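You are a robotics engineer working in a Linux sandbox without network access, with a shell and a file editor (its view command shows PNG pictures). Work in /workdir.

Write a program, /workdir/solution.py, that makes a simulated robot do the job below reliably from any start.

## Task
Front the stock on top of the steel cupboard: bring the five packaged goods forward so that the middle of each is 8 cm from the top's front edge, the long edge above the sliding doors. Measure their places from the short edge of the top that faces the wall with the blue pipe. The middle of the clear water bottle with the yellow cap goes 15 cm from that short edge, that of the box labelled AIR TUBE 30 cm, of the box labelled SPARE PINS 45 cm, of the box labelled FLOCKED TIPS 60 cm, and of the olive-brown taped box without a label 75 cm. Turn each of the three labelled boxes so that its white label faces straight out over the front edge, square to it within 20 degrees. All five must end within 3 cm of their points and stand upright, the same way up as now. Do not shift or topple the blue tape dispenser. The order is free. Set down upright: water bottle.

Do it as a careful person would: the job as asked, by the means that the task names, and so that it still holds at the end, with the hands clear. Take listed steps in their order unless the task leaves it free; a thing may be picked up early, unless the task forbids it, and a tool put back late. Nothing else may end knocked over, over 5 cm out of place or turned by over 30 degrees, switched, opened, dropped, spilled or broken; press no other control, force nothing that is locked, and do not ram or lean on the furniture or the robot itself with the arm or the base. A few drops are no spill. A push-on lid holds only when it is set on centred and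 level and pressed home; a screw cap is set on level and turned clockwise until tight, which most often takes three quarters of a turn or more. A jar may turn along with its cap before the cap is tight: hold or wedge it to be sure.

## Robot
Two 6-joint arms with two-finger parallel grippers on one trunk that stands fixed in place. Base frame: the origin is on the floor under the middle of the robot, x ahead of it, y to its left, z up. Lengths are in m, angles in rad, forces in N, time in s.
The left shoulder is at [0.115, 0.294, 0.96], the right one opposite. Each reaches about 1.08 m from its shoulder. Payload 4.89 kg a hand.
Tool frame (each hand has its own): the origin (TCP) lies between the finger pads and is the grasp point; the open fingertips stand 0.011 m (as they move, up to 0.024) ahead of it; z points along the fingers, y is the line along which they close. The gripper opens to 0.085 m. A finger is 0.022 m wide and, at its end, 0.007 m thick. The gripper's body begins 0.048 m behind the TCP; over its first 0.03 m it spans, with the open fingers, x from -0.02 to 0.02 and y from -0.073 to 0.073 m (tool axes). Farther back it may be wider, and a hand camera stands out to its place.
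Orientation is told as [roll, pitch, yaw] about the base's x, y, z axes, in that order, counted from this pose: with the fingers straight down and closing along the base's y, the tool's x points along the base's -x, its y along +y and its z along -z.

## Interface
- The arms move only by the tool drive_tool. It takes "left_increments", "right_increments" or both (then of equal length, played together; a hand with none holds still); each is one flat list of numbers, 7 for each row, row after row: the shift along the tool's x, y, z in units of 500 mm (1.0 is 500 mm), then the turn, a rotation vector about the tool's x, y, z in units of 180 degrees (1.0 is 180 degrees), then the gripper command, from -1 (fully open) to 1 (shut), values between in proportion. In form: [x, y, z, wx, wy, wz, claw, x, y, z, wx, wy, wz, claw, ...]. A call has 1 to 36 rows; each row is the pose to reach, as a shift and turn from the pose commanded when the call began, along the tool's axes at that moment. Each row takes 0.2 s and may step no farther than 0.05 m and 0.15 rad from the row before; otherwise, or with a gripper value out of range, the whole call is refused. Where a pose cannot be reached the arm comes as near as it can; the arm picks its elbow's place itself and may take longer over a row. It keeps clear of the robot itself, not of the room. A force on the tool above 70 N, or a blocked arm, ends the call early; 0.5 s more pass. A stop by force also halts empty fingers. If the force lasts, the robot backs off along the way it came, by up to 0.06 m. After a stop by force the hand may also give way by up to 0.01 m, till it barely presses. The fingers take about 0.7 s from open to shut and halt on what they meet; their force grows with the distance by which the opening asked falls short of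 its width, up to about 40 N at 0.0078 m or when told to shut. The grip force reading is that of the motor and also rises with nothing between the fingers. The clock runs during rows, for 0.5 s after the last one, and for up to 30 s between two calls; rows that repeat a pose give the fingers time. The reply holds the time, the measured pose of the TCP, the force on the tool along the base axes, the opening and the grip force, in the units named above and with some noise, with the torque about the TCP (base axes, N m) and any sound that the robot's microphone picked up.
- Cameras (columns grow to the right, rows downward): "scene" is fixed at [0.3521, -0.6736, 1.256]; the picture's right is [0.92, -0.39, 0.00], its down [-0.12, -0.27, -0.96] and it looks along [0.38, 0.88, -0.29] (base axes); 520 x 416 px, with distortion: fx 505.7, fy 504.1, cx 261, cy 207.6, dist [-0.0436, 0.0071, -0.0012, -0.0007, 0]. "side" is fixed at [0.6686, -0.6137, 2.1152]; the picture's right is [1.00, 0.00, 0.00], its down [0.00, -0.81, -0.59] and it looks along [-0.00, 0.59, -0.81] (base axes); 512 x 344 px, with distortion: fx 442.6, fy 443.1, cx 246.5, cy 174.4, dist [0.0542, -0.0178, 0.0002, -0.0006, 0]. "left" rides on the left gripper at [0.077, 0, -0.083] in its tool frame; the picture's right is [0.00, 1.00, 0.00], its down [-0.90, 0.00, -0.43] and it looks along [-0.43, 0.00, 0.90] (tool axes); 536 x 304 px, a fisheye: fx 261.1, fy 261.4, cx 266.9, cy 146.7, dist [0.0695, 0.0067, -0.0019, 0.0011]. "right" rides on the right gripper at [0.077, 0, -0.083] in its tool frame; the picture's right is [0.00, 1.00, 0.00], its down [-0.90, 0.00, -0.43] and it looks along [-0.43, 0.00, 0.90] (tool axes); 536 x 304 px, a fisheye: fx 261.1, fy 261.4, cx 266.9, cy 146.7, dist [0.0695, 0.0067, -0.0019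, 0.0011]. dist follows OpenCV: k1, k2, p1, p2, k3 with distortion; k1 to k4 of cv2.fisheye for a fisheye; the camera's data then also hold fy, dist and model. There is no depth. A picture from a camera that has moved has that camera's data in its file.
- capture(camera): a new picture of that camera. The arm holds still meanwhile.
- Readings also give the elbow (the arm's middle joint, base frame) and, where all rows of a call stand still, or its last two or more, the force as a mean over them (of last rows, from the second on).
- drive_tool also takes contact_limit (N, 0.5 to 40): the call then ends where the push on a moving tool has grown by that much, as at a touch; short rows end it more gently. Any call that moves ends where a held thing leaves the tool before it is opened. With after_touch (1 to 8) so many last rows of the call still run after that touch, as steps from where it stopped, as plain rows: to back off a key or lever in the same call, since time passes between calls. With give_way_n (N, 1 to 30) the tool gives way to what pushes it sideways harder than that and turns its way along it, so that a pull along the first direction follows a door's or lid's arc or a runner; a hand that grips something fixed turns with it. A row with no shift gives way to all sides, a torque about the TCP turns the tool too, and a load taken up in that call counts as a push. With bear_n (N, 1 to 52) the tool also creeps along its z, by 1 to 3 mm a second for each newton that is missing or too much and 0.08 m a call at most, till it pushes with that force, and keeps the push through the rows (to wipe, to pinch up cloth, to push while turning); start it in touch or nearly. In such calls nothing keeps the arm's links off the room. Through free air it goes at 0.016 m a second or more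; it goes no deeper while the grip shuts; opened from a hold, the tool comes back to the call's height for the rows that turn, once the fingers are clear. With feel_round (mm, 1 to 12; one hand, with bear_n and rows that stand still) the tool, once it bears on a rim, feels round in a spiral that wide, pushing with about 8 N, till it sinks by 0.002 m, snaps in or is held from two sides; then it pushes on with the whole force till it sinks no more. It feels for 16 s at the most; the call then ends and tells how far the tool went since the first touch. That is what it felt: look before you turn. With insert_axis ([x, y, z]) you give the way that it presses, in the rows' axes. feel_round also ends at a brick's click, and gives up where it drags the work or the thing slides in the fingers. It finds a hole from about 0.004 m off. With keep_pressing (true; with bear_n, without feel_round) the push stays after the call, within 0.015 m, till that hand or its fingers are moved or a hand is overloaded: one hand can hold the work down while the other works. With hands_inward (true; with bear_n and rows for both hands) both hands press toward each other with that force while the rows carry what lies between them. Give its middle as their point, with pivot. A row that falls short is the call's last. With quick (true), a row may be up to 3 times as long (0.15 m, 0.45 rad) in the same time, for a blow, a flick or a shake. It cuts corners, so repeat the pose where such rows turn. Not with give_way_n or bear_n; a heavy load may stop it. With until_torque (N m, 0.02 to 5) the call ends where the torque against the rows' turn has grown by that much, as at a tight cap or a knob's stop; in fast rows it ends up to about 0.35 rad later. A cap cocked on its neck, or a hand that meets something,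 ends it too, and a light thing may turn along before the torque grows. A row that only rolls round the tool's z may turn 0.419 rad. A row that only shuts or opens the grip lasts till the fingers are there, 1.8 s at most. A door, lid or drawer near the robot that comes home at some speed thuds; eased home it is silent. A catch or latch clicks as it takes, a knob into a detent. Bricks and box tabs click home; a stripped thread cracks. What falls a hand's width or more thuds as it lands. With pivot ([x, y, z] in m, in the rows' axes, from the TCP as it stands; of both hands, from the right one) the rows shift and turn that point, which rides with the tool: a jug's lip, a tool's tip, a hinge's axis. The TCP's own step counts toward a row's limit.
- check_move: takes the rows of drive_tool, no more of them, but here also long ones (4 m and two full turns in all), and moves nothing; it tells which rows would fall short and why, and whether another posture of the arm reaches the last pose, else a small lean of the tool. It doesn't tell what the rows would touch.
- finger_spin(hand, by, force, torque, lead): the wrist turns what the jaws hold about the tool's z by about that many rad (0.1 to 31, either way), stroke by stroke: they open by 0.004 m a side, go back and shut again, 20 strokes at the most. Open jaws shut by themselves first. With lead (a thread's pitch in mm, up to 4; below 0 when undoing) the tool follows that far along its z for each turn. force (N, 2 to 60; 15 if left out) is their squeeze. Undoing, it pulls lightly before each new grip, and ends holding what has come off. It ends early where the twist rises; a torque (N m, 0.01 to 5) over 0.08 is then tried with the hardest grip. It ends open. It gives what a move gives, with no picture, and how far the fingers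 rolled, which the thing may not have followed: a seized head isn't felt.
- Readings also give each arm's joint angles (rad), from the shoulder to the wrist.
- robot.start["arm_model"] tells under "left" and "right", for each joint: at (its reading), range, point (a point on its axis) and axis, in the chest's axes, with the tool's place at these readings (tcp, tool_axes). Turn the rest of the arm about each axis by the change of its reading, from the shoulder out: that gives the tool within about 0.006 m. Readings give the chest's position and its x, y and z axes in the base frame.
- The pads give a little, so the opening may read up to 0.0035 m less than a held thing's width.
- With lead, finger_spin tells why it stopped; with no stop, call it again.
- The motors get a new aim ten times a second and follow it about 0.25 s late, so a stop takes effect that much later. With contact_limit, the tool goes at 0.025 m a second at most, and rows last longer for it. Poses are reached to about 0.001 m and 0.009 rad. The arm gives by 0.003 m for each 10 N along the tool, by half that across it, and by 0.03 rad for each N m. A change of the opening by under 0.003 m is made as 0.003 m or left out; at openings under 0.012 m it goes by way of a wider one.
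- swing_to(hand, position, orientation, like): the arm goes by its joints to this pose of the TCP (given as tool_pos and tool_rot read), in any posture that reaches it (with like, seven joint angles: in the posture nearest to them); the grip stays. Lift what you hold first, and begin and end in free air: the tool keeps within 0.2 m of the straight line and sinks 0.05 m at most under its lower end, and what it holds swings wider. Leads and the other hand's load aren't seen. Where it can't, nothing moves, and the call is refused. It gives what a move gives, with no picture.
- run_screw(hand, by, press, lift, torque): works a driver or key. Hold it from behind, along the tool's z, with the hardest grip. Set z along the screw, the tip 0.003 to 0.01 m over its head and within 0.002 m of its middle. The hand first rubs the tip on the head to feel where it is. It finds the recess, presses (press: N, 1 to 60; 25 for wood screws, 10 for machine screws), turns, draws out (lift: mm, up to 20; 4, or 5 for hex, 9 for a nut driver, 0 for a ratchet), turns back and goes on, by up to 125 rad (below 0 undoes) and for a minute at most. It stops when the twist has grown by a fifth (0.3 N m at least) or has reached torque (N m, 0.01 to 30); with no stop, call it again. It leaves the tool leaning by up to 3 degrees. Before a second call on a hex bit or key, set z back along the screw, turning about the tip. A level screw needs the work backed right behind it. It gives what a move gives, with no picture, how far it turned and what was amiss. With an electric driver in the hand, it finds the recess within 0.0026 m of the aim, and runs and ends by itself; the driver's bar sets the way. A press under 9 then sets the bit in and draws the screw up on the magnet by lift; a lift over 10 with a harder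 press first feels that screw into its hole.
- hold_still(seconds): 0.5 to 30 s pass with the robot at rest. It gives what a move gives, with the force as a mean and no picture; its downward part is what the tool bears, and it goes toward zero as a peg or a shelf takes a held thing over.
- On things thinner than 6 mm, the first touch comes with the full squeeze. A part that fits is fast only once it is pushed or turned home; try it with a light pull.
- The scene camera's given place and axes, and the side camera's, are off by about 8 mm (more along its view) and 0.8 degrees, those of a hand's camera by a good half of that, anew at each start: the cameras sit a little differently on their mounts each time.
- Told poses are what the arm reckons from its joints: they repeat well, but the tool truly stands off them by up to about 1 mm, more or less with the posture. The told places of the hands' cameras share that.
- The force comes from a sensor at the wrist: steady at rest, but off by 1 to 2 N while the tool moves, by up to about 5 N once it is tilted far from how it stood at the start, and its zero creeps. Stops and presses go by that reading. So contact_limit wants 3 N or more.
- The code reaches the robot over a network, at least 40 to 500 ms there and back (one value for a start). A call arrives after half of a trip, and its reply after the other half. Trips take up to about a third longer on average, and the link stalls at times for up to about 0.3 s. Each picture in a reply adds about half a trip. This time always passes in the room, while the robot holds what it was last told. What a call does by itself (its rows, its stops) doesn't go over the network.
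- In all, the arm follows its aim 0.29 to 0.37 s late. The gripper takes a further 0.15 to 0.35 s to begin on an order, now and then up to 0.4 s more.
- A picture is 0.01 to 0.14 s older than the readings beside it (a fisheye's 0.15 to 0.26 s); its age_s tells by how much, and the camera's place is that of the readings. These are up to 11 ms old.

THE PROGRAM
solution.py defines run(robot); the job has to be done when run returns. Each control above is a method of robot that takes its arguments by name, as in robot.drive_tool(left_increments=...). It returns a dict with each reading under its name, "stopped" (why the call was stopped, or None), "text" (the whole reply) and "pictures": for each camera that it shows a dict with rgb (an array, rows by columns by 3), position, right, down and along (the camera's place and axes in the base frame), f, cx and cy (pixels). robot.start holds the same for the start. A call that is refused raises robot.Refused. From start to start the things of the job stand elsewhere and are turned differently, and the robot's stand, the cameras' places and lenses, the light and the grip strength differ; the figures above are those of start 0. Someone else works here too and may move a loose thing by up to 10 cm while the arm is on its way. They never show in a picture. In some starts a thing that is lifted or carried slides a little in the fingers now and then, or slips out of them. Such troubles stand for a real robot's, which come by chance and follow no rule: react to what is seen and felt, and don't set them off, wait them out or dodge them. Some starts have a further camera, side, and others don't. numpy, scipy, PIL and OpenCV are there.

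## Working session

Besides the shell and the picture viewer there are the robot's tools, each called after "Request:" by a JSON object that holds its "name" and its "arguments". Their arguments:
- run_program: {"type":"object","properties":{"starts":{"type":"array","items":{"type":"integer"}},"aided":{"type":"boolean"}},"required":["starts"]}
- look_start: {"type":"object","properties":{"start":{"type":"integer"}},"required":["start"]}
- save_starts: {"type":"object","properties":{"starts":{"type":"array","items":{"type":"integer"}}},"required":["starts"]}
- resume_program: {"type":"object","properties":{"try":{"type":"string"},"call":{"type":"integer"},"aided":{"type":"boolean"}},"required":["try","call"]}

Start 0 reads:
time: 0.0
left_tool_pos: [0.4444, 0.442, 1.1657]
left_tool_rot: [0.0, 0.002, 0.0]
left_wrist_force: [0.0, 0.0, 0.0]
left_moment: [0.0, 0.0, 0.0]
left_grip_width: 0.0852
left_grip_force: 0.1
left_joint angles: [-0.412, -0.307, 0.0, 1.768, 1.461, 1.571, -0.412]
left_elbow: [-0.055, 0.3618, 1.3651]
right_tool_pos: [0.3875, -0.0202, 1.1853]
right_tool_rot: [0.0, 0.0, 0.0]
right_wrist_force: [0.0, 0.0, 0.0]
right_moment: [0.0, 0.0, 0.0]
right_grip_width: 0.0852
right_grip_force: 0.0
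right_joint angles: [0.621, 0.023, 0.0, 1.44, 1.463, 1.571, 0.621]
right_elbow: [0.0637, -0.409, 1.3848]
chest position: [-0.0001, 0.0001, 0.9599]
chest axes: [[1.0, 0.0, 0.0], [0.0, 1.0, 0.0], [0.0, 0.0, 1.0]]
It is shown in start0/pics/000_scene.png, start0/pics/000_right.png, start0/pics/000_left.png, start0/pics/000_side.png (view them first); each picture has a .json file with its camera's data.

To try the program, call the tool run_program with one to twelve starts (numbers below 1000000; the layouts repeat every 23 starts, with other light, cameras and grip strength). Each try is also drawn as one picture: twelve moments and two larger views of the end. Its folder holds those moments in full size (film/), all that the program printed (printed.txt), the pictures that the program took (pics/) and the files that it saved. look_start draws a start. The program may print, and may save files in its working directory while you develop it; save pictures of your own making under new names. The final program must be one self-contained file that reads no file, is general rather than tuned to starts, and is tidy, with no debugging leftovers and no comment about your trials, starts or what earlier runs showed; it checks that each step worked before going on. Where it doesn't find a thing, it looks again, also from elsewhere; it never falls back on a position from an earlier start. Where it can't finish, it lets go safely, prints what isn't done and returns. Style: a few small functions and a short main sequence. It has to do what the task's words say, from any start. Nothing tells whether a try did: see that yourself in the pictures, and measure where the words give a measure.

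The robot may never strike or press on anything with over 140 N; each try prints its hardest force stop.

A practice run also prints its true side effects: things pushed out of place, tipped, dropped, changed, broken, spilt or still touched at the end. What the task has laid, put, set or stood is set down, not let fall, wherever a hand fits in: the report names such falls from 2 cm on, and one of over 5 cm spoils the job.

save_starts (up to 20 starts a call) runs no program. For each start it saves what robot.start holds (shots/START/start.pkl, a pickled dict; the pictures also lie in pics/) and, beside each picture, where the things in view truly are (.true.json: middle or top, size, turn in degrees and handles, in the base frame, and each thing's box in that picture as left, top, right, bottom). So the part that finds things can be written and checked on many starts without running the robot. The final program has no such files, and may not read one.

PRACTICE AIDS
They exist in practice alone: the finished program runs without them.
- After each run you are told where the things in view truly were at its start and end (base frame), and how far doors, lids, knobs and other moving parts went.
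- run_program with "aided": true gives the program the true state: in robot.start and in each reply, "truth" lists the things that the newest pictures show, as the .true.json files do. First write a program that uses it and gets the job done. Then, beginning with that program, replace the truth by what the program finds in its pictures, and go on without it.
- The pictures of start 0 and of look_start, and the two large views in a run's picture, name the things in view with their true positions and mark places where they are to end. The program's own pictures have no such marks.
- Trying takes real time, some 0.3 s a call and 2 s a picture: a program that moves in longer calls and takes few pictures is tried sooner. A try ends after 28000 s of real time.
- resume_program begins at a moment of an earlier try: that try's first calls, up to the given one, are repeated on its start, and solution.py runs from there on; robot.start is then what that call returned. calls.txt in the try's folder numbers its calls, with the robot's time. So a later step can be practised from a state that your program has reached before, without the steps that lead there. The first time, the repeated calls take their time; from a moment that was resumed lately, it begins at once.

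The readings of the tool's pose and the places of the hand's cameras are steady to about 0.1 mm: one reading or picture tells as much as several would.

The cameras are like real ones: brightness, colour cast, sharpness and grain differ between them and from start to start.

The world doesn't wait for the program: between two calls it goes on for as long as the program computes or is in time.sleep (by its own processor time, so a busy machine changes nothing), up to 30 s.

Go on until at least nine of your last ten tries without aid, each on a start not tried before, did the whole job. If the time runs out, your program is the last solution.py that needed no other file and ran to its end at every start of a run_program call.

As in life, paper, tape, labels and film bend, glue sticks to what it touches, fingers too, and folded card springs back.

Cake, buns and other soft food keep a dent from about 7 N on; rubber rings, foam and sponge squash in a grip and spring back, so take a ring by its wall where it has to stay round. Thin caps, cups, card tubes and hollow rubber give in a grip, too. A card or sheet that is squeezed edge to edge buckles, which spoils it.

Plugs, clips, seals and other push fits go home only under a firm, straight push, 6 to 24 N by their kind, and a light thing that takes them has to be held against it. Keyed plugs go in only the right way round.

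```bash
cd /workdir; ls -laR . | head -50; cat start0/pics/*.json
```

```text
.:
total 16
drwxr-xr-x  4 agent agent 4096 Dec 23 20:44 .
drwxr-xr-x 22 root  root  4096 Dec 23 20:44 ..
drwxr-xr-x  2 agent agent 4096 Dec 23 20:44 pics
drwxr-xr-x  3 agent agent 4096 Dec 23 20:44 start0

./pics:
total 8
drwxr-xr-x 2 agent agent 4096 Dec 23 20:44 .
drwxr-xr-x 4 agent agent 4096 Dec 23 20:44 ..

./start0:
total 12
drwxr-xr-x 3 agent agent 4096 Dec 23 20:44 .
drwxr-xr-x 4 agent agent 4096 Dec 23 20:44 ..
drwxr-xr-x 2 agent agent 4096 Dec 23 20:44 pics

./start0/pics:
total 892
drwxr-xr-x 2 agent agent   4096 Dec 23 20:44 .
drwxr-xr-x 3 agent agent   4096 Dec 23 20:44 ..
-rw-r--r-- 1 agent agent    272 Jan  1  1970 000_left.json
-rw-r--r-- 1 agent agent 180680 Jan  1  1970 000_left.png
-rw-r--r-- 1 agent agent    272 Jan  1  1970 000_right.json
-rw-r--r-- 1 agent agent 188452 Jan  1  1970 000_right.png
-rw-r--r-- 1 agent agent    277 Jan  1  1970 000_scene.json
-rw-r--r-- 1 agent agent 272167 Jan  1  1970 000_scene.png
-rw-r--r-- 1 agent agent    272 Jan  1  1970 000_side.json
-rw-r--r-- 1 agent agent 236055 Jan  1  1970 000_side.png
{"position": [0.367, 0.4423, 1.2489], "right": [0.0002, 1.0, -0.0002], "down": [0.9032, -0.0002, 0.4291], "along": [0.4291, -0.0003, -0.9032], "f": 261.1, "cx": 266.9, "cy": 146.7, "fy": 261.4, "dist": [0.0695, 0.0067, -0.0019, 0.0011], "model": "fisheye", "age_s": 0.197}{"position": [0.311, -0.0198, 1.2678], "right": [-0.0001, 1.0, 0.0005], "down": [0.9026, -0.0001, 0.4305], "along": [0.4305, 0.0005, -0.9026], "f": 261.1, "cx": 266.9, "cy": 146.7, "fy": 261.4, "dist": [0.0695, 0.0067, -0.0019, 0.0011], "model": "fisheye", "age_s": 0.185}{"position": [0.3521, -0.6736, 1.256], "right": [0.9187, -0.3949, 0.0], "down": [-0.1163, -0.2706, -0.9556], "along":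 [0.3774, 0.878, -0.2945], "f": 505.7, "cx": 261.0, "cy": 207.6, "fy": 504.1, "dist": [-0.0436, 0.0071, -0.0012, -0.0007, 0], "model": "radial", "age_s": 0.081}{"position": [0.6686, -0.6137, 2.1152], "right": [1.0, 0.0026, 0.0], "down": [0.0021, -0.8052, -0.593], "along": [-0.0016, 0.593, -0.8052], "f": 442.6, "cx": 246.5, "cy": 174.4, "fy": 443.1, "dist": [0.0542, -0.0178, 0.0002, -0.0006, 0], "model": "radial", "age_s": 0.123}
```

View /workdir/start0/pics/000_scene.png

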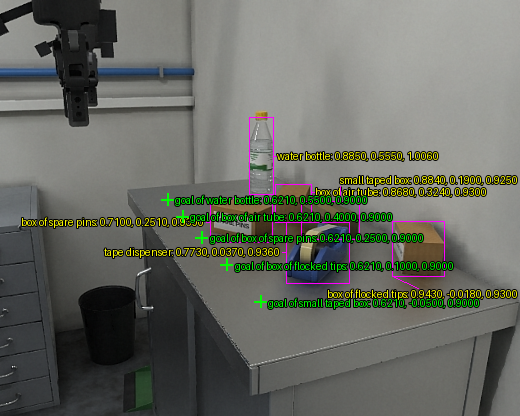

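View /workdir/start0/pics/000_right.png

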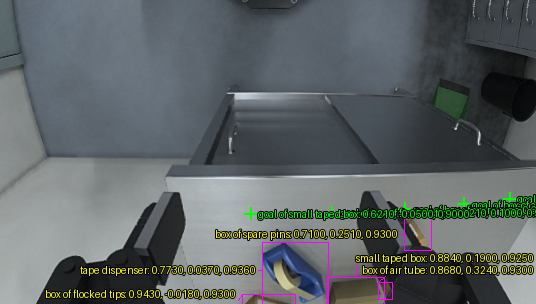

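View /workdir/start0/pics/000_left.png

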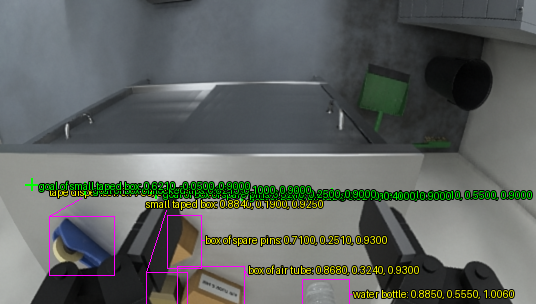

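View /workdir/start0/pics/000_side.png

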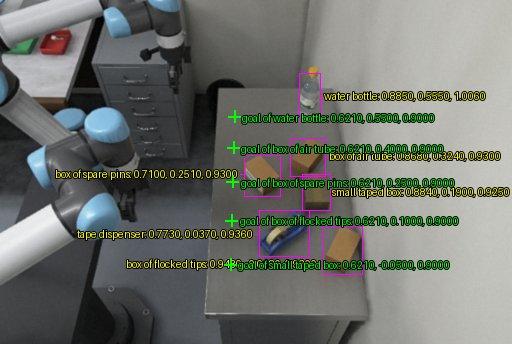

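Request:
{"name": "save_starts", "arguments": {"starts": [0,1,2,3,4,5,6,7,8,9,10,11,12,13,14,15,16,17,18,19]}}

```text
shots/0: start.pkl, pics/000_scene.true.json, pics/000_right.true.json, pics/000_left.true.json, pics/000_side.true.json
shots/1: start.pkl, pics/000_scene.true.json, pics/000_right.true.json, pics/000_left.true.json, pics/000_side.true.json
shots/2: start.pkl, pics/000_scene.true.json, pics/000_right.true.json, pics/000_left.true.json, pics/000_side.true.json
shots/3: start.pkl, pics/000_scene.true.json, pics/000_right.true.json, pics/000_left.true.json, pics/000_side.true.json
shots/4: start.pkl, pics/000_scene.true.json, pics/000_right.true.json, pics/000_left.true.json, pics/000_side.true.json
shots/5: start.pkl, pics/000_scene.true.json, pics/000_right.true.json, pics/000_left.true.json, pics/000_side.true.json
shots/6: start.pkl, pics/000_scene.true.json, pics/000_right.true.json, pics/000_left.true.json, pics/000_side.true.json
shots/7: start.pkl, pics/000_scene.true.json, pics/000_right.true.json, pics/000_left.true.json, pics/000_side.true.json
shots/8: start.pkl, pics/000_scene.true.json, pics/000_right.true.json, pics/000_left.true.json, pics/000_side.true.json
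shots/9: start.pkl, pics/000_scene.true.json, pics/000_right.true.json, pics/000_left.true.json, pics/000_side.true.json
shots/10: start.pkl, pics/000_scene.true.json, pics/000_right.true.json, pics/000_left.true.json, pics/000_side.true.json
shots/11: start.pkl, pics/000_scene.true.json, pics/000_right.true.json, pics/000_left.true.json, pics/000_side.true.json
shots/12: start.pkl, pics/000_scene.true.json, pics/000_right.true.json, pics/000_left.true.json, pics/000_side.true.json
shots/13: start.pkl, pics/000_scene.true.json, pics/000_right.true.json, pics/000_left.true.json, pics/000_side.true.json
shots/14: start.pkl, pics/000_scene.true.json, pics/000_right.true.json, pics/000_left.true.json, pics/000_side.true.json
shots/15: start.pkl, pics/000_scene.true.json, pics/000_right.true.json, pics/000_left.true.json, pics/000_side.true.json
shots/16: start.pkl, pics/000_scene.true.json, pics/000_right.true.json, pics/000_left.true.json, pics/000_side.true.json
shots/17: start.pkl, pics/000_scene.true.json, pics/000_right.true.json, pics/000_left.true.json, pics/000_side.true.json
shots/18: start.pkl, pics/000_scene.true.json, pics/000_right.true.json, pics/000_left.true.json, pics/000_side.true.json
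shots/19: start.pkl, pics/000_scene.true.json, pics/000_right.true.json, pics/000_left.true.json, pics/000_side.true.json
```

```bash
cd /workdir; nproc; free -g; python3 -c "
import sys, numpy, scipy, cv2, PIL; print(sys.version, numpy.__version__, scipy.__version__, cv2.__version__, PIL.__version__)"; pip list 2>/dev/null; fc-list | head -30
```

```text
2
               total        used        free      shared  buff/cache   available
Mem:               3           0           3           0           0           3
Swap:              0           0           0
3.13.15 (main, Aug  5 2026, 12:25:43) [GCC 15.3.0] 2.3.5 1.16.1 4.12.0 12.3.0bash: fc-list: command not found
```

```bash
cd /workdir; ls shots/0 shots/0/pics; cat shots/0/pics/000_scene.true.json; echo; python3 -c "
import pickle
d=pickle.load(open('shots/0/start.pkl','rb'))
for k,v in d.items():
    if k=='pictures':
        for c,p in v.items(): print(c,{a:(b.shape if a=='rgb' else b) for a,b in p.items()})
    else: print(k,':',v)
"
```

```text
shots/0:
pics
start.pkl

shots/0/pics:
000_left.json
000_left.png
000_left.true.json
000_right.json
000_right.png
000_right.true.json
000_scene.json
000_scene.png
000_scene.true.json
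000_side.json
000_side.png
000_side.true.json
{"time_s": 0.0, "things": [{"name": "water bottle", "centre": [0.885, 0.555, 1.006], "size": [0.064, 0.064, 0.213], "yaw": -63.0, "tilt": 0, "foot_top_z": [0.9, 1.113], "box": [249, 117, 273, 194]}, {"name": "stock cupboard top", "top": [0.766, 0.25, 0.9], "size": [0.89, 0.426], "yaw": -90.0}, {"name": "box of air tube", "centre": [0.868, 0.324, 0.93], "size": [0.11, 0.065, 0.06], "yaw": -125.0, "tilt": 0, "foot_top_z": [0.9, 0.96], "box": [275, 184, 311, 222]}, {"name": "box of spare pins", "centre": [0.71, 0.251, 0.93], "size": [0.11, 0.065, 0.06], "yaw": -55.0, "tilt": 0, "foot_top_z": [0.9, 0.96], "box": [210, 198, 272, 242]}, {"name": "box of flocked tips", "centre": [0.943, -0.018, 0.93], "size": [0.11, 0.065, 0.06], "yaw": -119.0, "tilt": 0, "foot_top_z": [0.9, 0.96], "box": [392, 221, 444, 276]}, {"name": "small taped box", "centre": [0.884, 0.19, 0.925], "size": [0.075, 0.11, 0.05], "yaw": 0.0, "tilt": 0, "foot_top_z": [0.9, 0.95], "box": [301, 201, 359, 239]}, {"name": "tape dispenser", "centre": [0.773, 0.037, 0.936], "size": [0.15, 0.058, 0.072], "yaw": -142.0, "tilt": 0, "foot_top_z": [0.9, 0.972], "box": [286, 222, 349, 283]}]}
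stopped : None
text : time: 0.0
left_tool_pos: [0.4444, 0.442, 1.1657]
left_tool_rot: [0.0, 0.002, 0.0]
left_wrist_force: [0.0, 0.0, 0.0]
left_moment: [0.0, 0.0, 0.0]
left_grip_width: 0.0852
left_grip_force: 0.1
left_joint angles: [-0.412, -0.307, 0.0, 1.768, 1.461, 1.571, -0.412]
left_elbow: [-0.055, 0.3618, 1.3651]
right_tool_pos: [0.3875, -0.0202, 1.1853]
right_tool_rot: [0.0, 0.0, 0.0]
right_wrist_force: [0.0, 0.0, 0.0]
right_moment: [0.0, 0.0, 0.0]
right_grip_width: 0.0852
right_grip_force: 0.0
right_joint angles: [0.621, 0.023, 0.0, 1.44, 1.463, 1.571, 0.621]
right_elbow: [0.0637, -0.409, 1.3848]
chest position: [-0.0001, 0.0001, 0.9599]
chest axes: [[1.0, 0.0, 0.0], [0.0, 1.0, 0.0], [0.0, 0.0, 1.0]]
time : 0.0
left_tool_pos : [0.4444, 0.442, 1.1657]
left_tool_rot : [0.0, 0.002, 0.0]
left_wrist_force : [0.0, 0.0, 0.0]
left_moment : [0.0, 0.0, 0.0]
left_grip_width : 0.0852
left_grip_force : 0.1
left_joint angles : [-0.412, -0.307, 0.0, 1.768, 1.461, 1.571, -0.412]
left_elbow : [-0.055, 0.3618, 1.3651]
right_tool_pos : [0.3875, -0.0202, 1.1853]
right_tool_rot : [0.0, 0.0, 0.0]
right_wrist_force : [0.0, 0.0, 0.0]
right_moment : [0.0, 0.0, 0.0]
right_grip_width : 0.0852
right_grip_force : 0.0
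right_joint angles : [0.621, 0.023, 0.0, 1.44, 1.463, 1.571, 0.621]
right_elbow : [0.0637, -0.409, 1.3848]
chest position : [-0.0001, 0.0001, 0.9599]
chest axes : [[1.0, 0.0, 0.0], [0.0, 1.0, 0.0], [0.0, 0.0, 1.0]]
scene {'position': array([ 0.3521, -0.6736,  1.256 ]), 'right': array([ 0.9187, -0.3949,  0.    ]), 'down': array([-0.1163, -0.2706, -0.9556]), 'along': array([ 0.3774,  0.878 , -0.2945]), 'f': 505.7, 'cx': 261.0, 'cy': 207.6, 'fy': 504.1, 'dist': array([-0.0436,  0.0071, -0.0012, -0.0007,  0.    ]), 'model': 'radial', 'age_s': 0.081, 'rgb': (416, 520, 3)}
right {'position': array([ 0.311 , -0.0198,  1.2678]), 'right': array([-1.e-04,  1.e+00,  5.e-04]), 'down': array([ 9.026e-01, -1.000e-04,  4.305e-01]), 'along': array([ 4.305e-01,  5.000e-04, -9.026e-01]), 'f': 261.1, 'cx': 266.9, 'cy': 146.7, 'fy': 261.4, 'dist': array([ 0.0695,  0.0067, -0.0019,  0.0011]), 'model': 'fisheye', 'age_s': 0.185, 'rgb': (304, 536, 3)}
left {'position': array([0.367 , 0.4423, 1.2489]), 'right': array([ 2.e-04,  1.e+00, -2.e-04]), 'down': array([ 9.032e-01, -2.000e-04,  4.291e-01]), 'along': array([ 4.291e-01, -3.000e-04, -9.032e-01]), 'f': 261.1, 'cx': 266.9, 'cy': 146.7, 'fy': 261.4, 'dist': array([ 0.0695,  0.0067, -0.0019,  0.0011]), 'model': 'fisheye', 'age_s': 0.197, 'rgb': (304, 536, 3)}
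side {'position': array([ 0.6686, -0.6137,  2.1152]), 'right': array([1.    , 0.0026, 0.    ]), 'down': array([ 0.0021, -0.8052, -0.593 ]), 'along': array([-0.0016,  0.593 , -0.8052]), 'f': 442.6, 'cx': 246.5, 'cy': 174.4, 'fy': 443.1, 'dist': array([ 0.0542, -0.0178,  0.0002, -0.0006,  0.    ]), 'model': 'radial', 'age_s': 0.123, 'rgb': (344, 512, 3)}
arm_model : {'left': {'at': [-0.41207, -0.30683, 0.0, 1.76837, 1.46049, 1.57097, -0.41242], 'range': [[-2.96706, 2.96706], [-1.65806, 1.95477], [0.0, 0.0], [0.03491, 2.86234], [-1.15192, 4.76475], [-2.96706, 2.96706], [-3.05433, 3.05433]], 'point': [[0.06, 0.42, 0.0], [0.1153, 0.2936, 0.0], [0.1153, 0.2936, 0.0], [-0.0548, 0.3622, 0.4052], [0.3023, 0.5183, 0.4479], [0.3531, 0.4019, 0.4479], [0.4446, 0.4419, 0.3477]], 'axis': [[0.0, 0.0, -1.0], [-0.4005, 0.9163, 0.0], [0.0, 0.0, 0.0], [-0.4005, 0.9163, 0.0], [0.4005, -0.9163, 0.0], [0.9163, 0.4005, -0.0012], [0.0012, 0.0003, 1.0]], 'slides': [False, False, False, False, False, False, False], 'tcp': [0.4445, 0.4419, 0.2057], 'tool_axes': [[-1.0, 0.0003, 0.0012], [0.0003, 1.0, -0.0003], [-0.0012, -0.0003, -1.0]]}, 'right': {'at': [0.62204, 0.02217, 0.0, 1.44042, 1.46328, 1.57062, 0.62221], 'range': [[-2.96706, 2.96706], [-1.65806, 1.95477], [0.0, 0.0], [0.03491, 2.86234], [-1.15192, 4.76475], [-2.96706, 2.96706], [-3.05433, 3.05433]], 'point': [[0.06, -0.42, 0.0], [-0.0204, -0.3078, 0.0], [-0.0204, -0.3078, 0.0], [0.0636, -0.4088, 0.4249], [0.3803, -0.1818, 0.4672], [0.3063, -0.0785, 0.4672], [0.3876, -0.0202, 0.3673]], 'axis': [[0.0, 0.0, 1.0], [-0.5827, 0.8127, 0.0], [0.0, 0.0, 0.0], [-0.5827, 0.8127, 0.0], [0.5827, -0.8127, 0.0], [-0.8127, -0.5827, -0.0008], [0.0006, 0.0005, -1.0]], 'slides': [False, False, False, False, False, False, False], 'tcp': [0.3877, -0.0202, 0.2253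], 'tool_axes': [[-1.0, 0.0001, -0.0006], [0.0001, 1.0, 0.0005], [0.0006, 0.0005, -1.0]]}}
```

Request:
{"name": "save_starts", "arguments": {"starts": [20,21,22,23,24,25,26,27,28,29,30,31,32,33,34,35,36,37,38,39]}}

```text
shots/20: start.pkl, pics/000_scene.true.json, pics/000_right.true.json, pics/000_left.true.json, pics/000_side.true.json
shots/21: start.pkl, pics/000_scene.true.json, pics/000_right.true.json, pics/000_left.true.json, pics/000_side.true.json
shots/22: start.pkl, pics/000_scene.true.json, pics/000_right.true.json, pics/000_left.true.json, pics/000_side.true.json
shots/23: start.pkl, pics/000_scene.true.json, pics/000_right.true.json, pics/000_left.true.json, pics/000_side.true.json
shots/24: start.pkl, pics/000_scene.true.json, pics/000_right.true.json, pics/000_left.true.json, pics/000_side.true.json
shots/25: start.pkl, pics/000_scene.true.json, pics/000_right.true.json, pics/000_left.true.json, pics/000_side.true.json
shots/26: start.pkl, pics/000_scene.true.json, pics/000_right.true.json, pics/000_left.true.json, pics/000_side.true.json
shots/27: start.pkl, pics/000_scene.true.json, pics/000_right.true.json, pics/000_left.true.json, pics/000_side.true.json
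shots/28: start.pkl, pics/000_scene.true.json, pics/000_right.true.json, pics/000_left.true.json, pics/000_side.true.json
shots/29: start.pkl, pics/000_scene.true.json, pics/000_right.true.json, pics/000_left.true.json, pics/000_side.true.json
shots/30: start.pkl, pics/000_scene.true.json, pics/000_right.true.json, pics/000_left.true.json, pics/000_side.true.json
shots/31: start.pkl, pics/000_scene.true.json, pics/000_right.true.json, pics/000_left.true.json, pics/000_side.true.json
shots/32: start.pkl, pics/000_scene.true.json, pics/000_right.true.json, pics/000_left.true.json, pics/000_side.true.json
shots/33: start.pkl, pics/000_scene.true.json, pics/000_right.true.json, pics/000_left.true.json, pics/000_side.true.json
shots/34: start.pkl, pics/000_scene.true.json, pics/000_right.true.json, pics/000_left.true.json, pics/000_side.true.json
shots/35: start.pkl, pics/000_scene.true.json, pics/000_right.true.json, pics/000_left.true.json, pics/000_side.true.json
shots/36: start.pkl, pics/000_scene.true.json, pics/000_right.true.json, pics/000_left.true.json, pics/000_side.true.json
shots/37: start.pkl, pics/000_scene.true.json, pics/000_right.true.json, pics/000_left.true.json, pics/000_side.true.json
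shots/38: start.pkl, pics/000_scene.true.json, pics/000_right.true.json, pics/000_left.true.json, pics/000_side.true.json
shots/39: start.pkl, pics/000_scene.true.json, pics/000_right.true.json, pics/000_left.true.json, pics/000_side.true.json
```

```bash
cd /workdir; mkdir -p dev; cat > dev/summ.py <<'E'
import pickle,json,glob,os,sys
import numpy as np
for s in range(0,40):
    if not os.path.exists(f'shots/{s}/start.pkl'): continue
    d=pickle.load(open(f'shots/{s}/start.pkl','rb'))
    T={}
    for f in glob.glob(f'shots/{s}/pics/*.true.json'):
        for t in json.load(open(f))['things']: T[t['name']]=t
    print('==',s,[k for k in d if isinstance(d[k],dict) and 'rgb' in d[k]], 'scene',d['scene']['position'],d['scene']['along'], d['scene']['rgb'].shape, d['left']['rgb'].shape, d['left']['f'], d['left']['model'],'L',d['left_tool_pos'],d['left_tool_rot'],'R',d['right_tool_pos'])
    for n in sorted(T):
        t=T[n]; print('   ',n,t.get('centre',t.get('top')),t['size'],t['yaw'])
E
python3 dev/summ.py | head -200
```

```text
Traceback (most recent call last):
  File "/workdir/dev/summ.py", line 9, in <module>
    print('==',s,[k for k in d if isinstance(d[k],dict) and 'rgb' in d[k]], 'scene',d['scene']['position'],d['scene']['along'], d['scene']['rgb'].shape, d['left']['rgb'].shape, d['left']['f'], d['left']['model'],'L',d['left_tool_pos'],d['left_tool_rot'],'R',d['right_tool_pos'])
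                                                                                    ~^^^^^^^^^
KeyError: 'scene'
```

```bash
cd /workdir; sed -i "s/    T={}/    T={}; d.update(d['pictures'])/" dev/summ.py; python3 dev/summ.py | head -190
```

```text
== 0 ['scene', 'right', 'left', 'side'] scene [ 0.3521 -0.6736  1.256 ] [ 0.3774  0.878  -0.2945] (416, 520, 3) (304, 536, 3) 261.1 fisheye L [0.4444, 0.442, 1.1657] [0.0, 0.002, 0.0] R [0.3875, -0.0202, 1.1853]
    box of air tube [0.868, 0.324, 0.93] [0.11, 0.065, 0.06] -125.0
    box of flocked tips [0.943, -0.018, 0.93] [0.11, 0.065, 0.06] -119.0
    box of spare pins [0.71, 0.251, 0.93] [0.11, 0.065, 0.06] -55.0
    small taped box [0.884, 0.19, 0.925] [0.075, 0.11, 0.05] 0.0
    stock cupboard top [0.766, 0.25, 0.9] [0.89, 0.426] -90.0
    tape dispenser [0.773, 0.037, 0.936] [0.15, 0.058, 0.072] -142.0
    water bottle [0.885, 0.555, 1.006] [0.064, 0.064, 0.213] -63.0
== 1 ['scene', 'right', 'left', 'side'] scene [-0.1042  0.6667  1.3687] [ 0.8075 -0.5012 -0.3109] (416, 520, 3) (304, 536, 3) 261.1 fisheye L [0.462, 0.3184, 1.2103] [0.0, -0.002, 0.004] R [0.5411, -0.1445, 1.1654]
    box of air tube [0.828, 0.403, 0.93] [0.11, 0.065, 0.06] -125.0
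    box of flocked tips [0.994, -0.073, 0.93] [0.11, 0.065, 0.06] -120.0
    box of spare pins [0.806, 0.157, 0.93] [0.11, 0.065, 0.06] -55.0
    lid [0.628, 0.364, 1.11] [0.032, 0.032, 0.013] -70.0
    small taped box [0.998, 0.118, 0.925] [0.075, 0.11, 0.05] 0.0
    stock cupboard top [0.816, 0.15, 0.9] [0.89, 0.426] -90.0
    tape dispenser [0.887, -0.105, 0.936] [0.15, 0.058, 0.072] -92.0
    water bottle [0.628, 0.364, 1.006] [0.064, 0.064, 0.213] -70.0
== 2 ['scene', 'right', 'left', 'side'] scene [ 0.6476 -0.7173  1.4753] [ 0.     0.862 -0.507] (416, 520, 3) (304, 536, 3) 261.1 fisheye L [0.5459, 0.4872, 1.1752] [0.0, 0.0, 0.0] R [0.4706, -0.0595, 1.1878]
    box of air tube [0.893, 0.479, 0.93] [0.11, 0.065, 0.06] -125.0
    box of flocked tips [0.804, 0.035, 0.93] [0.11, 0.065, 0.06] -120.0
    box of spare pins [0.804, 0.291, 0.93] [0.11, 0.065, 0.06] -55.0
    lid [0.76, 0.422, 1.11] [0.032, 0.032, 0.013] 13.0
    small taped box [0.918, 0.155, 0.925] [0.075, 0.11, 0.05] 0.0
    stock cupboard top [0.766, 0.2, 0.9] [0.89, 0.426] -90.0
    tape dispenser [0.918, -0.083, 0.936] [0.15, 0.058, 0.072] -7.0
    water bottle [0.76, 0.422, 1.006] [0.064, 0.064, 0.213] 13.0
== 3 ['scene', 'right', 'left', 'side'] scene [ 0.8588 -0.7776  1.2264] [-0.2718  0.935  -0.2276] (416, 520, 3) (304, 536, 3) 261.1 fisheye L [0.4235, 0.3676, 1.1752] [0.0, 0.0, 0.0] R [0.3879, 0.0002, 1.199]
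    box of air tube [0.754, 0.456, 0.93] [0.11, 0.065, 0.06] -125.0
    box of flocked tips [0.733, -0.071, 0.93] [0.11, 0.065, 0.06] -120.0
    box of spare pins [0.769, 0.211, 0.93] [0.11, 0.065, 0.06] -55.0
    small taped box [0.94, 0.207, 0.925] [0.075, 0.11, 0.05] 0.0
    stock cupboard top [0.766, 0.2, 0.9] [0.89, 0.426] -90.0
    tape dispenser [0.838, -0.109, 0.936] [0.15, 0.058, 0.072] -86.0
    water bottle [0.868, 0.522, 1.006] [0.064, 0.064, 0.213] 70.0
== 4 ['scene', 'right', 'left', 'side'] scene [ 0.7911 -0.7952  1.4436] [-0.1468  0.8777 -0.4562] (416, 520, 3) (304, 536, 3) 261.1 fisheye L [0.5618, 0.4669, 1.1446] [0.0, 0.0, 0.0] R [0.3858, -0.0379, 1.2387]
    box of air tube [0.972, 0.365, 0.93] [0.11, 0.065, 0.06] -125.0
    box of flocked tips [0.846, 0.043, 0.93] [0.11, 0.065, 0.06] -120.0
    box of spare pins [0.703, 0.07, 0.93] [0.11, 0.065, 0.06] -55.0
    lid [0.968, 0.521, 1.11] [0.032, 0.032, 0.013] 180.0
    small taped box [0.82, 0.2, 0.925] [0.075, 0.11, 0.05] 0.0
    stock cupboard top [0.816, 0.15, 0.9] [0.89, 0.426] -90.0
    tape dispenser [0.89, -0.202, 0.936] [0.15, 0.058, 0.072] 32.0
    water bottle [0.968, 0.521, 1.006] [0.064, 0.064, 0.213] 180.0
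== 5 ['scene', 'right', 'left', 'side'] scene [-0.2281  1.1595  1.3412] [ 0.6968 -0.6889 -0.1996] (416, 520, 3) (304, 536, 3) 261.1 fisheye L [0.4478, 0.4979, 1.214] [-0.002, 0.0, 0.0] R [0.4728, -0.0408, 1.1464]
    box of air tube [0.905, 0.452, 0.93] [0.11, 0.065, 0.06] -125.0
    box of flocked tips [0.722, -0.079, 0.93] [0.11, 0.065, 0.06] -120.0
    box of spare pins [0.796, 0.298, 0.93] [0.11, 0.065, 0.06] -55.0
    lid [0.813, 0.595, 1.11] [0.032, 0.032, 0.013] 42.0
    small taped box [0.938, 0.314, 0.925] [0.075, 0.11, 0.05] 0.0
    stock cupboard top [0.766, 0.2, 0.9] [0.89, 0.426] -90.0
    tape dispenser [0.914, -0.045, 0.936] [0.15, 0.058, 0.072] 1.0
    water bottle [0.813, 0.595, 1.006] [0.064, 0.064, 0.213] 42.0
== 6 ['scene', 'right', 'left', 'side'] scene [ 0.4421 -0.6543  1.4536] [ 0.2368  0.838  -0.4916] (416, 520, 3) (304, 536, 3) 261.1 fisheye L [0.4554, 0.4255, 1.1578] [0.002, 0.0, -0.004] R [0.4703, -0.0588, 1.1831]
    box of air tube [0.622, 0.28, 0.93] [0.11, 0.065, 0.06] -125.0
    box of flocked tips [0.854, -0.039, 0.93] [0.11, 0.065, 0.06] -120.0
    box of spare pins [0.841, 0.279, 0.93] [0.11, 0.065, 0.06] -55.0
    lid [0.815, 0.467, 1.11] [0.032, 0.032, 0.013] -63.0
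    small taped box [0.954, 0.175, 0.925] [0.075, 0.11, 0.05] 0.0
    stock cupboard top [0.766, 0.25, 0.9] [0.89, 0.426] -90.0
    tape dispenser [0.8, -0.162, 0.936] [0.15, 0.058, 0.072] 10.0
    water bottle [0.815, 0.467, 1.006] [0.064, 0.064, 0.213] -63.0
== 7 ['scene', 'right', 'left', 'side'] scene [ 0.8467 -0.6987  1.3895] [-0.1986  0.8935 -0.4028] (416, 520, 3) (304, 536, 3) 261.1 fisheye L [0.5101, 0.5025, 1.2343] [0.002, 0.0, 0.007] R [0.4705, -0.0564, 1.1831]
    box of air tube [0.887, 0.476, 0.93] [0.11, 0.065, 0.06] -125.0
    box of flocked tips [0.649, 0.016, 0.93] [0.11, 0.065, 0.06] -120.0
    box of spare pins [0.827, 0.318, 0.93] [0.11, 0.065, 0.06] -55.0
    lid [0.71, 0.644, 1.11] [0.032, 0.032, 0.013] -55.0
    small taped box [1.007, 0.176, 0.925] [0.075, 0.11, 0.05] 0.0
    stock cupboard top [0.816, 0.25, 0.9] [0.89, 0.426] -90.0
    tape dispenser [0.86, 0.046, 0.936] [0.15, 0.058, 0.072] -41.0
    water bottle [0.71, 0.644, 1.006] [0.064, 0.064, 0.213] -55.0
== 8 ['scene', 'right', 'left', 'side'] scene [ 0.8837 -0.757   1.3471] [-0.2342  0.9023 -0.3619] (416, 520, 3) (304, 536, 3) 261.1 fisheye L [0.4211, 0.3699, 1.2084] [0.0, 0.0, 0.0] R [0.4724, -0.0414, 1.1661]
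    box of air tube [0.953, 0.535, 0.93] [0.11, 0.065, 0.06] -125.0
    box of flocked tips [0.842, 0.081, 0.93] [0.11, 0.065, 0.06] -120.0
    box of spare pins [0.884, 0.221, 0.93] [0.11, 0.065, 0.06] -55.0
    lid [0.784, 0.4, 1.11] [0.032, 0.032, 0.013] 16.0
    small taped box [0.996, 0.188, 0.925] [0.075, 0.11, 0.05] 0.0
    stock cupboard top [0.816, 0.2, 0.9] [0.89, 0.426] -90.0
    tape dispenser [0.96, -0.136, 0.936] [0.15, 0.058, 0.072] -111.0
    water bottle [0.784, 0.4, 1.006] [0.064, 0.064, 0.213] 16.0
== 9 ['scene', 'right', 'left', 'side'] scene [ 0.7995 -0.7931  1.4037] [-0.1917  0.8876 -0.4187] (416, 520, 3) (304, 536, 3) 261.1 fisheye L [0.5135, 0.3171, 1.2173] [0.002, 0.0, 0.0] R [0.4575, -0.1255, 1.1769]
    box of air tube [0.899, 0.329, 0.93] [0.11, 0.065, 0.06] -125.0
    box of flocked tips [0.61, -0.101, 0.93] [0.11, 0.065, 0.06] -120.0
    box of spare pins [0.939, 0.114, 0.93] [0.11, 0.065, 0.06] -55.0
    lid [0.787, 0.512, 1.11] [0.032, 0.032, 0.013] 131.0
    small taped box [0.949, -0.075, 0.925] [0.075, 0.11, 0.05] 0.0
    stock cupboard top [0.766, 0.15, 0.9] [0.89, 0.426] -90.0
    tape dispenser [0.852, -0.257, 0.936] [0.15, 0.058, 0.072] 3.0
    water bottle [0.787, 0.512, 1.006] [0.064, 0.064, 0.213] 132.0
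== 10 ['scene', 'right', 'left', 'side'] scene [ 0.7201 -1.126   1.4862] [-0.054   0.9339 -0.3535] (416, 520, 3) (304, 536, 3) 261.1 fisheye L [0.6114, 0.5254, 1.1611] [0.0, 0.0, 0.0] R [0.3819, -0.0665, 1.2204]
    box of air tube [0.75, 0.357, 0.93] [0.11, 0.065, 0.06] -125.0
    box of flocked tips [0.886, -0.041, 0.93] [0.11, 0.065, 0.06] -120.0
    box of spare pins [0.794, 0.173, 0.93] [0.11, 0.065, 0.06] -55.0
    lid [0.899, 0.523, 1.11] [0.032, 0.032, 0.013] 66.0
    small taped box [0.922, 0.191, 0.925] [0.075, 0.11, 0.05] 0.0
    stock cupboard top [0.816, 0.2, 0.9] [0.89, 0.426] -90.0
    tape dispenser [0.868, -0.193, 0.936] [0.15, 0.058, 0.072] -47.0
    water bottle [0.899, 0.523, 1.006] [0.064, 0.064, 0.213] 66.0
== 11 ['scene', 'right', 'left', 'side'] scene [-0.0612  0.8513  1.2695] [ 0.7549 -0.6226 -0.2062] (416, 520, 3) (304, 536, 3) 261.1 fisheye L [0.5221, 0.466, 1.2265] [0.0, 0.0, -0.002] R [0.3878, -0.0151, 1.2248]
    box of air tube [0.899, 0.548, 0.93] [0.11, 0.065, 0.06] -125.0
    box of flocked tips [0.797, 0.121, 0.93] [0.11, 0.065, 0.06] -120.0
    box of spare pins [0.806, 0.278, 0.93] [0.11, 0.065, 0.06] -55.0
    lid [0.681, 0.4, 1.11] [0.032, 0.032, 0.013] 124.0
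    small taped box [0.93, -0.005, 0.925] [0.075, 0.11, 0.05] 0.0
    stock cupboard top [0.766, 0.2, 0.9] [0.89, 0.426] -90.0
    tape dispenser [0.881, -0.206, 0.936] [0.15, 0.058, 0.072] -6.0
    water bottle [0.681, 0.4, 1.006] [0.064, 0.064, 0.213] 124.0
== 12 ['scene', 'right', 'left', 'side'] scene [ 0.8236 -0.7311  1.2276] [-0.2198  0.9462 -0.2374] (416, 520, 3) (304, 536, 3) 261.1 fisheye L [0.4867, 0.4472, 1.1481] [0.0, 0.0, 0.0] R [0.4739, 0.0081, 1.1754]
    box of air tube [0.763, 0.599, 0.93] [0.11, 0.065, 0.06] -125.0
    box of flocked tips [0.771, 0.217, 0.93] [0.11, 0.065, 0.06] -120.0
    box of spare pins [0.921, 0.219, 0.93] [0.11, 0.065, 0.06] -55.0
    small taped box [0.925, 0.361, 0.925] [0.075, 0.11, 0.05] 0.0
    tape dispenser [0.886, -0.102, 0.936] [0.15, 0.058, 0.072] 180.0
    water bottle [0.937, 0.569, 1.006] [0.064, 0.064, 0.213] -42.0
== 13 ['scene', 'right', 'left', 'side'] scene [ 0.4597 -0.7584  1.2728] [ 0.1766  0.934  -0.3106] (416, 520, 3) (304, 536, 3) 261.1 fisheye L [0.5033, 0.4076, 1.167] [-0.002, 0.002, -0.002] R [0.3879, -0.004, 1.1838]
    box of air tube [0.827, 0.4, 0.93] [0.11, 0.065, 0.06] -125.0
    box of flocked tips [0.761, 0.008, 0.93] [0.11, 0.065, 0.06] -120.0
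    box of spare pins [0.818, 0.256, 0.93] [0.11, 0.065, 0.06] -55.0
    lid [0.639, 0.386, 1.11] [0.032, 0.032, 0.013] -75.0
    small taped box [0.948, 0.201, 0.925] [0.075, 0.11, 0.05] 0.0
    stock cupboard top [0.766, 0.2, 0.9] [0.89, 0.426] -90.0
    tape dispenser [0.881, -0.015, 0.936] [0.15, 0.058, 0.072] 103.0
    water bottle [0.639, 0.386, 1.006] [0.064, 0.064, 0.213] -75.0
== 14 ['scene', 'right', 'left', 'side'] scene [ 0.4341 -0.781   1.3682] [ 0.2601  0.8748 -0.4088] (416, 520, 3) (304, 536, 3) 261.1 fisheye L [0.4715, 0.3025, 1.243] [0.0, 0.002, 0.0] R [0.3809, -0.0731, 1.211]
    box of air tube [0.831, 0.299, 0.93] [0.11, 0.065, 0.06] -125.0
    box of flocked tips [0.655, -0.159, 0.93] [0.11, 0.065, 0.06] -120.0
    box of spare pins [0.703, 0.161, 0.93] [0.11, 0.065, 0.06] -55.0
    small taped box [0.942, 0.028, 0.925] [0.075, 0.11, 0.05] 0.0
    stock cupboard top [0.766, 0.15, 0.9] [0.89, 0.426] -90.0
    tape dispenser [0.877, -0.214, 0.936] [0.15, 0.058, 0.072] 8.0
    water bottle [0.949, 0.329, 1.006] [0.064, 0.064, 0.213] -84.0
== 15 ['scene', 'right', 'left', 'side'] scene [-0.0116  0.8477  1.4879] [ 0.7018 -0.5829 -0.4096] (416, 520, 3) (304, 536, 3) 261.1 fisheye L [0.4879, 0.4476, 1.2165] [0.0, 0.0, 0.0] R [0.4742, -0.0088, 1.1493]
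    box of air tube [0.881, 0.633, 0.93] [0.11, 0.065, 0.06] -125.0
    box of flocked tips [0.778, 0.125, 0.93] [0.11, 0.065, 0.06] -120.0
    box of spare pins [0.926, 0.262, 0.93] [0.11, 0.065, 0.06] -55.0
    lid [0.716, 0.447, 1.11] [0.032, 0.032, 0.013] -135.0
    small taped box [0.815, -0.015, 0.925] [0.075, 0.11, 0.05] 0.0
    stock cupboard top [0.766, 0.25, 0.9] [0.89, 0.426] -90.0
    tape dispenser [0.768, -0.152, 0.936] [0.15, 0.058, 0.072] 27.0
    water bottle [0.716, 0.447, 1.006] [0.064, 0.064, 0.213] -135.0
== 16 ['scene', 'right', 'left', 'side'] scene [0.2542 1.137  1.2359] [ 0.5116 -0.8365 -0.1962] (416, 520, 3) (304, 536, 3) 261.1 fisheye L [0.4658, 0.401, 1.1472] [0.0, 0.0, 0.0] R [0.4738, -0.0201, 1.1553]
    box of air tube [0.935, 0.412, 0.93] [0.11, 0.065, 0.06] -125.0
    box of flocked tips [0.776, 0.006, 0.93] [0.11, 0.065, 0.06] -120.0
    box of spare pins [0.799, 0.286, 0.93] [0.11, 0.065, 0.06] -55.0
    small taped box [0.904, 0.111, 0.925] [0.075, 0.11, 0.05] 0.0
    stock cupboard top [0.766, 0.25, 0.9] [0.89, 0.426] -90.0
    tape dispenser [0.865, -0.107, 0.936] [0.15, 0.058, 0.072] -1.0
    water bottle [0.952, 0.554, 1.006] [0.064, 0.064, 0.213] -150.0
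== 17 ['scene', 'right', 'left', 'side'] scene [ 0.296  -0.7404  1.3235] [ 0.4116  0.8366 -0.3615] (416, 520, 3) (304, 536, 3) 261.1 fisheye L [0.5887, 0.51, 1.1401] [0.0, 0.0, 0.0] R [0.4612, -0.1111, 1.2184]
    box of air tube [0.935, 0.398, 0.93] [0.11, 0.065, 0.06] -125.0
    box of flocked tips [0.638, -0.107, 0.93] [0.11, 0.065, 0.06] -120.0
    box of spare pins [0.936, 0.183, 0.93] [0.11, 0.065, 0.06] -55.0
    lid [0.661, 0.379, 1.11] [0.032, 0.032, 0.013] -74.0
    small taped box [0.785, 0.05, 0.925] [0.075, 0.11, 0.05] 0.0
    stock cupboard top [0.766, 0.15, 0.9] [0.89, 0.426] -90.0
    tape dispenser [0.921, -0.136, 0.936] [0.15, 0.058, 0.072] 89.0
    water bottle [0.661, 0.379, 1.006] [0.064, 0.064, 0.213] -74.0
== 18 ['scene', 'right', 'left', 'side'] scene [ 0.0152 -1.0068  1.354 ] [ 0.5235  0.8117 -0.259 ] (416, 520, 3) (304, 536, 3) 261.1 fisheye L [0.3293, 0.6883, 1.1917] [0.0, 0.0, 0.0] R [0.3869, -0.0324, 1.1889]
    box of air tube [0.828, 0.402, 0.93] [0.11, 0.065, 0.06] -125.0
    box of flocked tips [0.76, -0.038, 0.93] [0.11, 0.065, 0.06] -120.0
    box of spare pins [0.722, 0.155, 0.93] [0.11, 0.065, 0.06] -55.0
    small taped box [0.951, -0.028, 0.925] [0.075, 0.11, 0.05] 0.0
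    stock cupboard top [0.766, 0.15, 0.9] [0.89, 0.426] -90.0
    tape dispenser [0.808, -0.203, 0.936] [0.15, 0.058, 0.072] 64.0
    water bottle [0.928, 0.566, 1.006] [0.064, 0.064, 0.213] -62.0
== 19 ['scene', 'right', 'left', 'side'] scene [ 0.2442 -0.6191  1.2943] [ 0.5423  0.7734 -0.3283] (416, 520, 3) (304, 536, 3) 261.1 fisheye L [0.4563, 0.4634, 1.1813] [0.0, 0.0, 0.002] R [0.3862, -0.0387, 1.1988]
    box of air tube [0.904, 0.417, 0.93] [0.11, 0.065, 0.06] -125.0
    box of flocked tips [0.773, -0.055, 0.93] [0.11, 0.065, 0.06] -120.0
    box of spare pins [0.764, 0.275, 0.93] [0.11, 0.065, 0.06] -55.0
    lid [0.8, 0.671, 1.11] [0.032, 0.032, 0.013] -86.0
    small taped box [0.926, 0.116, 0.925] [0.075, 0.11, 0.05] 0.0
    stock cupboard top [0.766, 0.25, 0.9] [0.89, 0.426] -90.0
    tape dispenser [0.919, -0.118, 0.936] [0.15, 0.058, 0.072] 60.0
    water bottle [0.8, 0.671, 1.006] [0.064, 0.064, 0.213] -86.0
== 20 ['scene', 'right', 'left', 'side'] scene [0.8518 1.1843 1.3981] [-0.1816 -0.8716 -0.4553] (416, 520, 3) (304, 536, 3) 261.1 fisheye L [0.3862, 0.4063, 1.2456] [0.0, -0.001, 0.0] R [0.4745, -0.0101, 1.1677]
    box of air tube [0.936, 0.368, 0.93] [0.11, 0.065, 0.06] -125.0
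    box of flocked tips [0.64, -0.025, 0.93] [0.11, 0.065, 0.06] -120.0
    box of spare pins [0.783, 0.263, 0.93] [0.11, 0.065, 0.06] -55.0
    lid [0.78, 0.426, 1.11] [0.032, 0.032, 0.013] -135.0
    small taped box [0.889, 0.059, 0.925] [0.075, 0.11, 0.05] 0.0
    stock cupboard top [0.766, 0.25, 0.9] [0.89, 0.426] -90.0
    tape dispenser [0.911, -0.087, 0.936] [0.15, 0.058, 0.072] 141.0
    water bottle [0.78, 0.426, 1.006] [0.064, 0.064, 0.213] -134.0
== 21 ['scene', 'right', 'left', 'side'] scene [ 0.4832 -0.6992  1.471 ] [ 0.2751  0.8171 -0.5067] (416, 520, 3) (304, 536, 3) 261.1 fisheye L [0.5215, 0.4227, 1.2346] [0.0, 0.0, 0.0] R [0.468, -0.0752, 1.1747]
    box of air tube [0.833, 0.41, 0.93] [0.11, 0.065, 0.06] -125.0
    box of flocked tips [0.735, -0.081, 0.93] [0.11, 0.065, 0.06] -120.0
    box of spare pins [0.991, 0.373, 0.93] [0.11, 0.065, 0.06] -55.0
    lid [0.699, 0.395, 1.11] [0.032, 0.032, 0.013] 43.0
    small taped box [0.793, 0.204, 0.925] [0.075, 0.11, 0.05] 0.0
    tape dispenser [0.959, -0.187, 0.936] [0.15, 0.058, 0.072] -133.0
    water bottle [0.699, 0.395, 1.006] [0.064, 0.064, 0.213] 43.0Traceback (most recent call last):
  File "/workdir/dev/summ.py", line 9, in <module>
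    print('==',s,[k for k in d if isinstance(d[k],dict) and 'rgb' in d[k]], 'scene',d['scene']['position'],d['scene']['along'], d['scene']['rgb'].shape, d['left']['rgb'].shape, d['left']['f'], d['left']['model'],'L',d['left_tool_pos'],d['left_tool_rot'],'R',d['right_tool_pos'])
    ~~~~~^^^^^^^^^^^^^^^^^^^^^^^^^^^^^^^^^^^^^^^^^^^^^^^^^^^^^^^^^^^^^^^^^^^^^^^^^^^^^^^^^^^^^^^^^^^^^^^^^^^^^^^^^^^^^^^^^^^^^^^^^^^^^^^^^^^^^^^^^^^^^^^^^^^^^^^^^^^^^^^^^^^^^^^^^^^^^^^^^^^^^^^^^^^^^^^^^^^^^^^^^^^^^^^^^^^^^^^^^^^^^^^^^^^^^^^^^^^^^^^^^^^^^^^^^^^^^^^^^^^^^^^^^^^^^
BrokenPipeError: [Errno 32] Broken pipe
```

```bash
cd /workdir; python3 dev/summ.py > dev/summ.txt; grep -A7 -E "^== (22|23|24|25) " dev/summ.txt | cut -c1-260; grep "==" dev/summ.txt | cut -c1-50 | grep -v side; cat > dev/mont.py <<'E'
import sys,cv2,numpy as np
def mont(files,out,cols,scale=1.0,labels=None):
    ims=[cv2.imread(f) if isinstance(f,str) else f for f in files]
    ims=[cv2.resize(i,None,fx=scale,fy=scale,interpolation=cv2.INTER_CUBIC if scale>1 else cv2.INTER_AREA) for i in ims]
    h=max(i.shape[0] for i in ims); w=max(i.shape[1] for i in ims)
    rows=(len(ims)+cols-1)//cols
    M=np.zeros((rows*h,cols*w,3),np.uint8)
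    for k,i in enumerate(ims):
        r,c=divmod(k,cols); M[r*h:r*h+i.shape[0],c*w:c*w+i.shape[1]]=i
        if labels: cv2.putText(M,str(labels[k]),(c*w+3,r*h+14),0,0.5,(0,255,255),1)
    cv2.imwrite(out,M)
if __name__=='__main__':
    mont(sys.argv[4:],sys.argv[1],int(sys.argv[2]),float(sys.argv[3]),[f[-28:] for f in sys.argv[4:]])
E
python3 dev/mont.py dev/m.png 3 1 shots/{0,1,2,3,4,5,6,7,8}/pics/000_scene.png;python3 dev/mont.py dev/m2.png 3 1 shots/{0,1,2,3,4,5,6,7,8}/pics/000_left.png
```

```text
== 22 ['scene', 'right', 'left', 'side'] scene [-0.1053  0.8253  1.2559] [ 0.7986 -0.5682 -0.1985] (416, 520, 3) (304, 536, 3) 261.1 fisheye L [0.4444, 0.4375, 1.2275] [0.0, -0.002, 0.0] R [0.4738, 0.0155, 1.1654]
    box of air tube [0.935, 0.584, 0.93] [0.11, 0.065, 0.06] -125.0
    box of flocked tips [0.704, 0.083, 0.93] [0.11, 0.065, 0.06] -120.0
    box of spare pins [0.728, 0.247, 0.93] [0.11, 0.065, 0.06] -55.0
    lid [0.715, 0.435, 1.11] [0.032, 0.032, 0.013] 20.0
    small taped box [0.962, 0.076, 0.925] [0.075, 0.11, 0.05] 0.0
    stock cupboard top [0.766, 0.25, 0.9] [0.89, 0.426] -90.0
    tape dispenser [0.946, -0.087, 0.936] [0.15, 0.058, 0.072] -75.0
--
== 23 ['scene', 'right', 'left', 'side'] scene [ 0.7449 -0.6849  1.4276] [-0.1127  0.8842 -0.4534] (416, 520, 3) (304, 536, 3) 261.1 fisheye L [0.5063, 0.4407, 1.2275] [0.0, 0.0, 0.0] R [0.3879, -0.0087, 1.2346]
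    box of air tube [0.868, 0.324, 0.93] [0.11, 0.065, 0.06] -125.0
    box of flocked tips [0.943, -0.018, 0.93] [0.11, 0.065, 0.06] -119.0
    box of spare pins [0.71, 0.251, 0.93] [0.11, 0.065, 0.06] -55.0
    lid [0.885, 0.555, 1.11] [0.032, 0.032, 0.013] -63.0
    small taped box [0.884, 0.19, 0.925] [0.075, 0.11, 0.05] 0.0
    stock cupboard top [0.766, 0.25, 0.9] [0.89, 0.426] -90.0
    tape dispenser [0.773, 0.037, 0.936] [0.15, 0.058, 0.072] -142.0
--
== 24 ['scene', 'right', 'left', 'side'] scene [ 0.2847 -1.0894  1.4434] [ 0.3147  0.8882 -0.3348] (416, 520, 3) (304, 536, 3) 261.1 fisheye L [0.4979, 0.4012, 1.1995] [0.0, 0.0, 0.0] R [0.4728, -0.0388, 1.1698]
    box of air tube [0.828, 0.403, 0.93] [0.11, 0.065, 0.06] -125.0
    box of flocked tips [0.994, -0.073, 0.93] [0.11, 0.065, 0.06] -120.0
    box of spare pins [0.806, 0.157, 0.93] [0.11, 0.065, 0.06] -55.0
    lid [0.628, 0.364, 1.11] [0.032, 0.032, 0.013] -70.0
    small taped box [0.998, 0.118, 0.925] [0.075, 0.11, 0.05] 0.0
    stock cupboard top [0.816, 0.15, 0.9] [0.89, 0.426] -90.0
    tape dispenser [0.887, -0.105, 0.936] [0.15, 0.058, 0.072] -92.0
--
== 25 ['scene', 'right', 'left', 'side'] scene [-0.1578  0.6746  1.3207] [ 0.8512 -0.452  -0.2668] (416, 520, 3) (304, 536, 3) 261.1 fisheye L [0.4851, 0.3926, 1.1832] [0.0, 0.002, 0.0] R [0.3859, -0.0473, 1.2003]
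    box of air tube [0.893, 0.479, 0.93] [0.11, 0.065, 0.06] -125.0
    box of flocked tips [0.804, 0.035, 0.93] [0.11, 0.065, 0.06] -120.0
    box of spare pins [0.804, 0.291, 0.93] [0.11, 0.065, 0.06] -55.0
    lid [0.76, 0.422, 1.11] [0.032, 0.032, 0.013] 13.0
    small taped box [0.918, 0.155, 0.925] [0.075, 0.11, 0.05] 0.0
    stock cupboard top [0.766, 0.2, 0.9] [0.89, 0.426] -90.0
    tape dispenser [0.918, -0.083, 0.936] [0.15, 0.058, 0.072] -7.0
```

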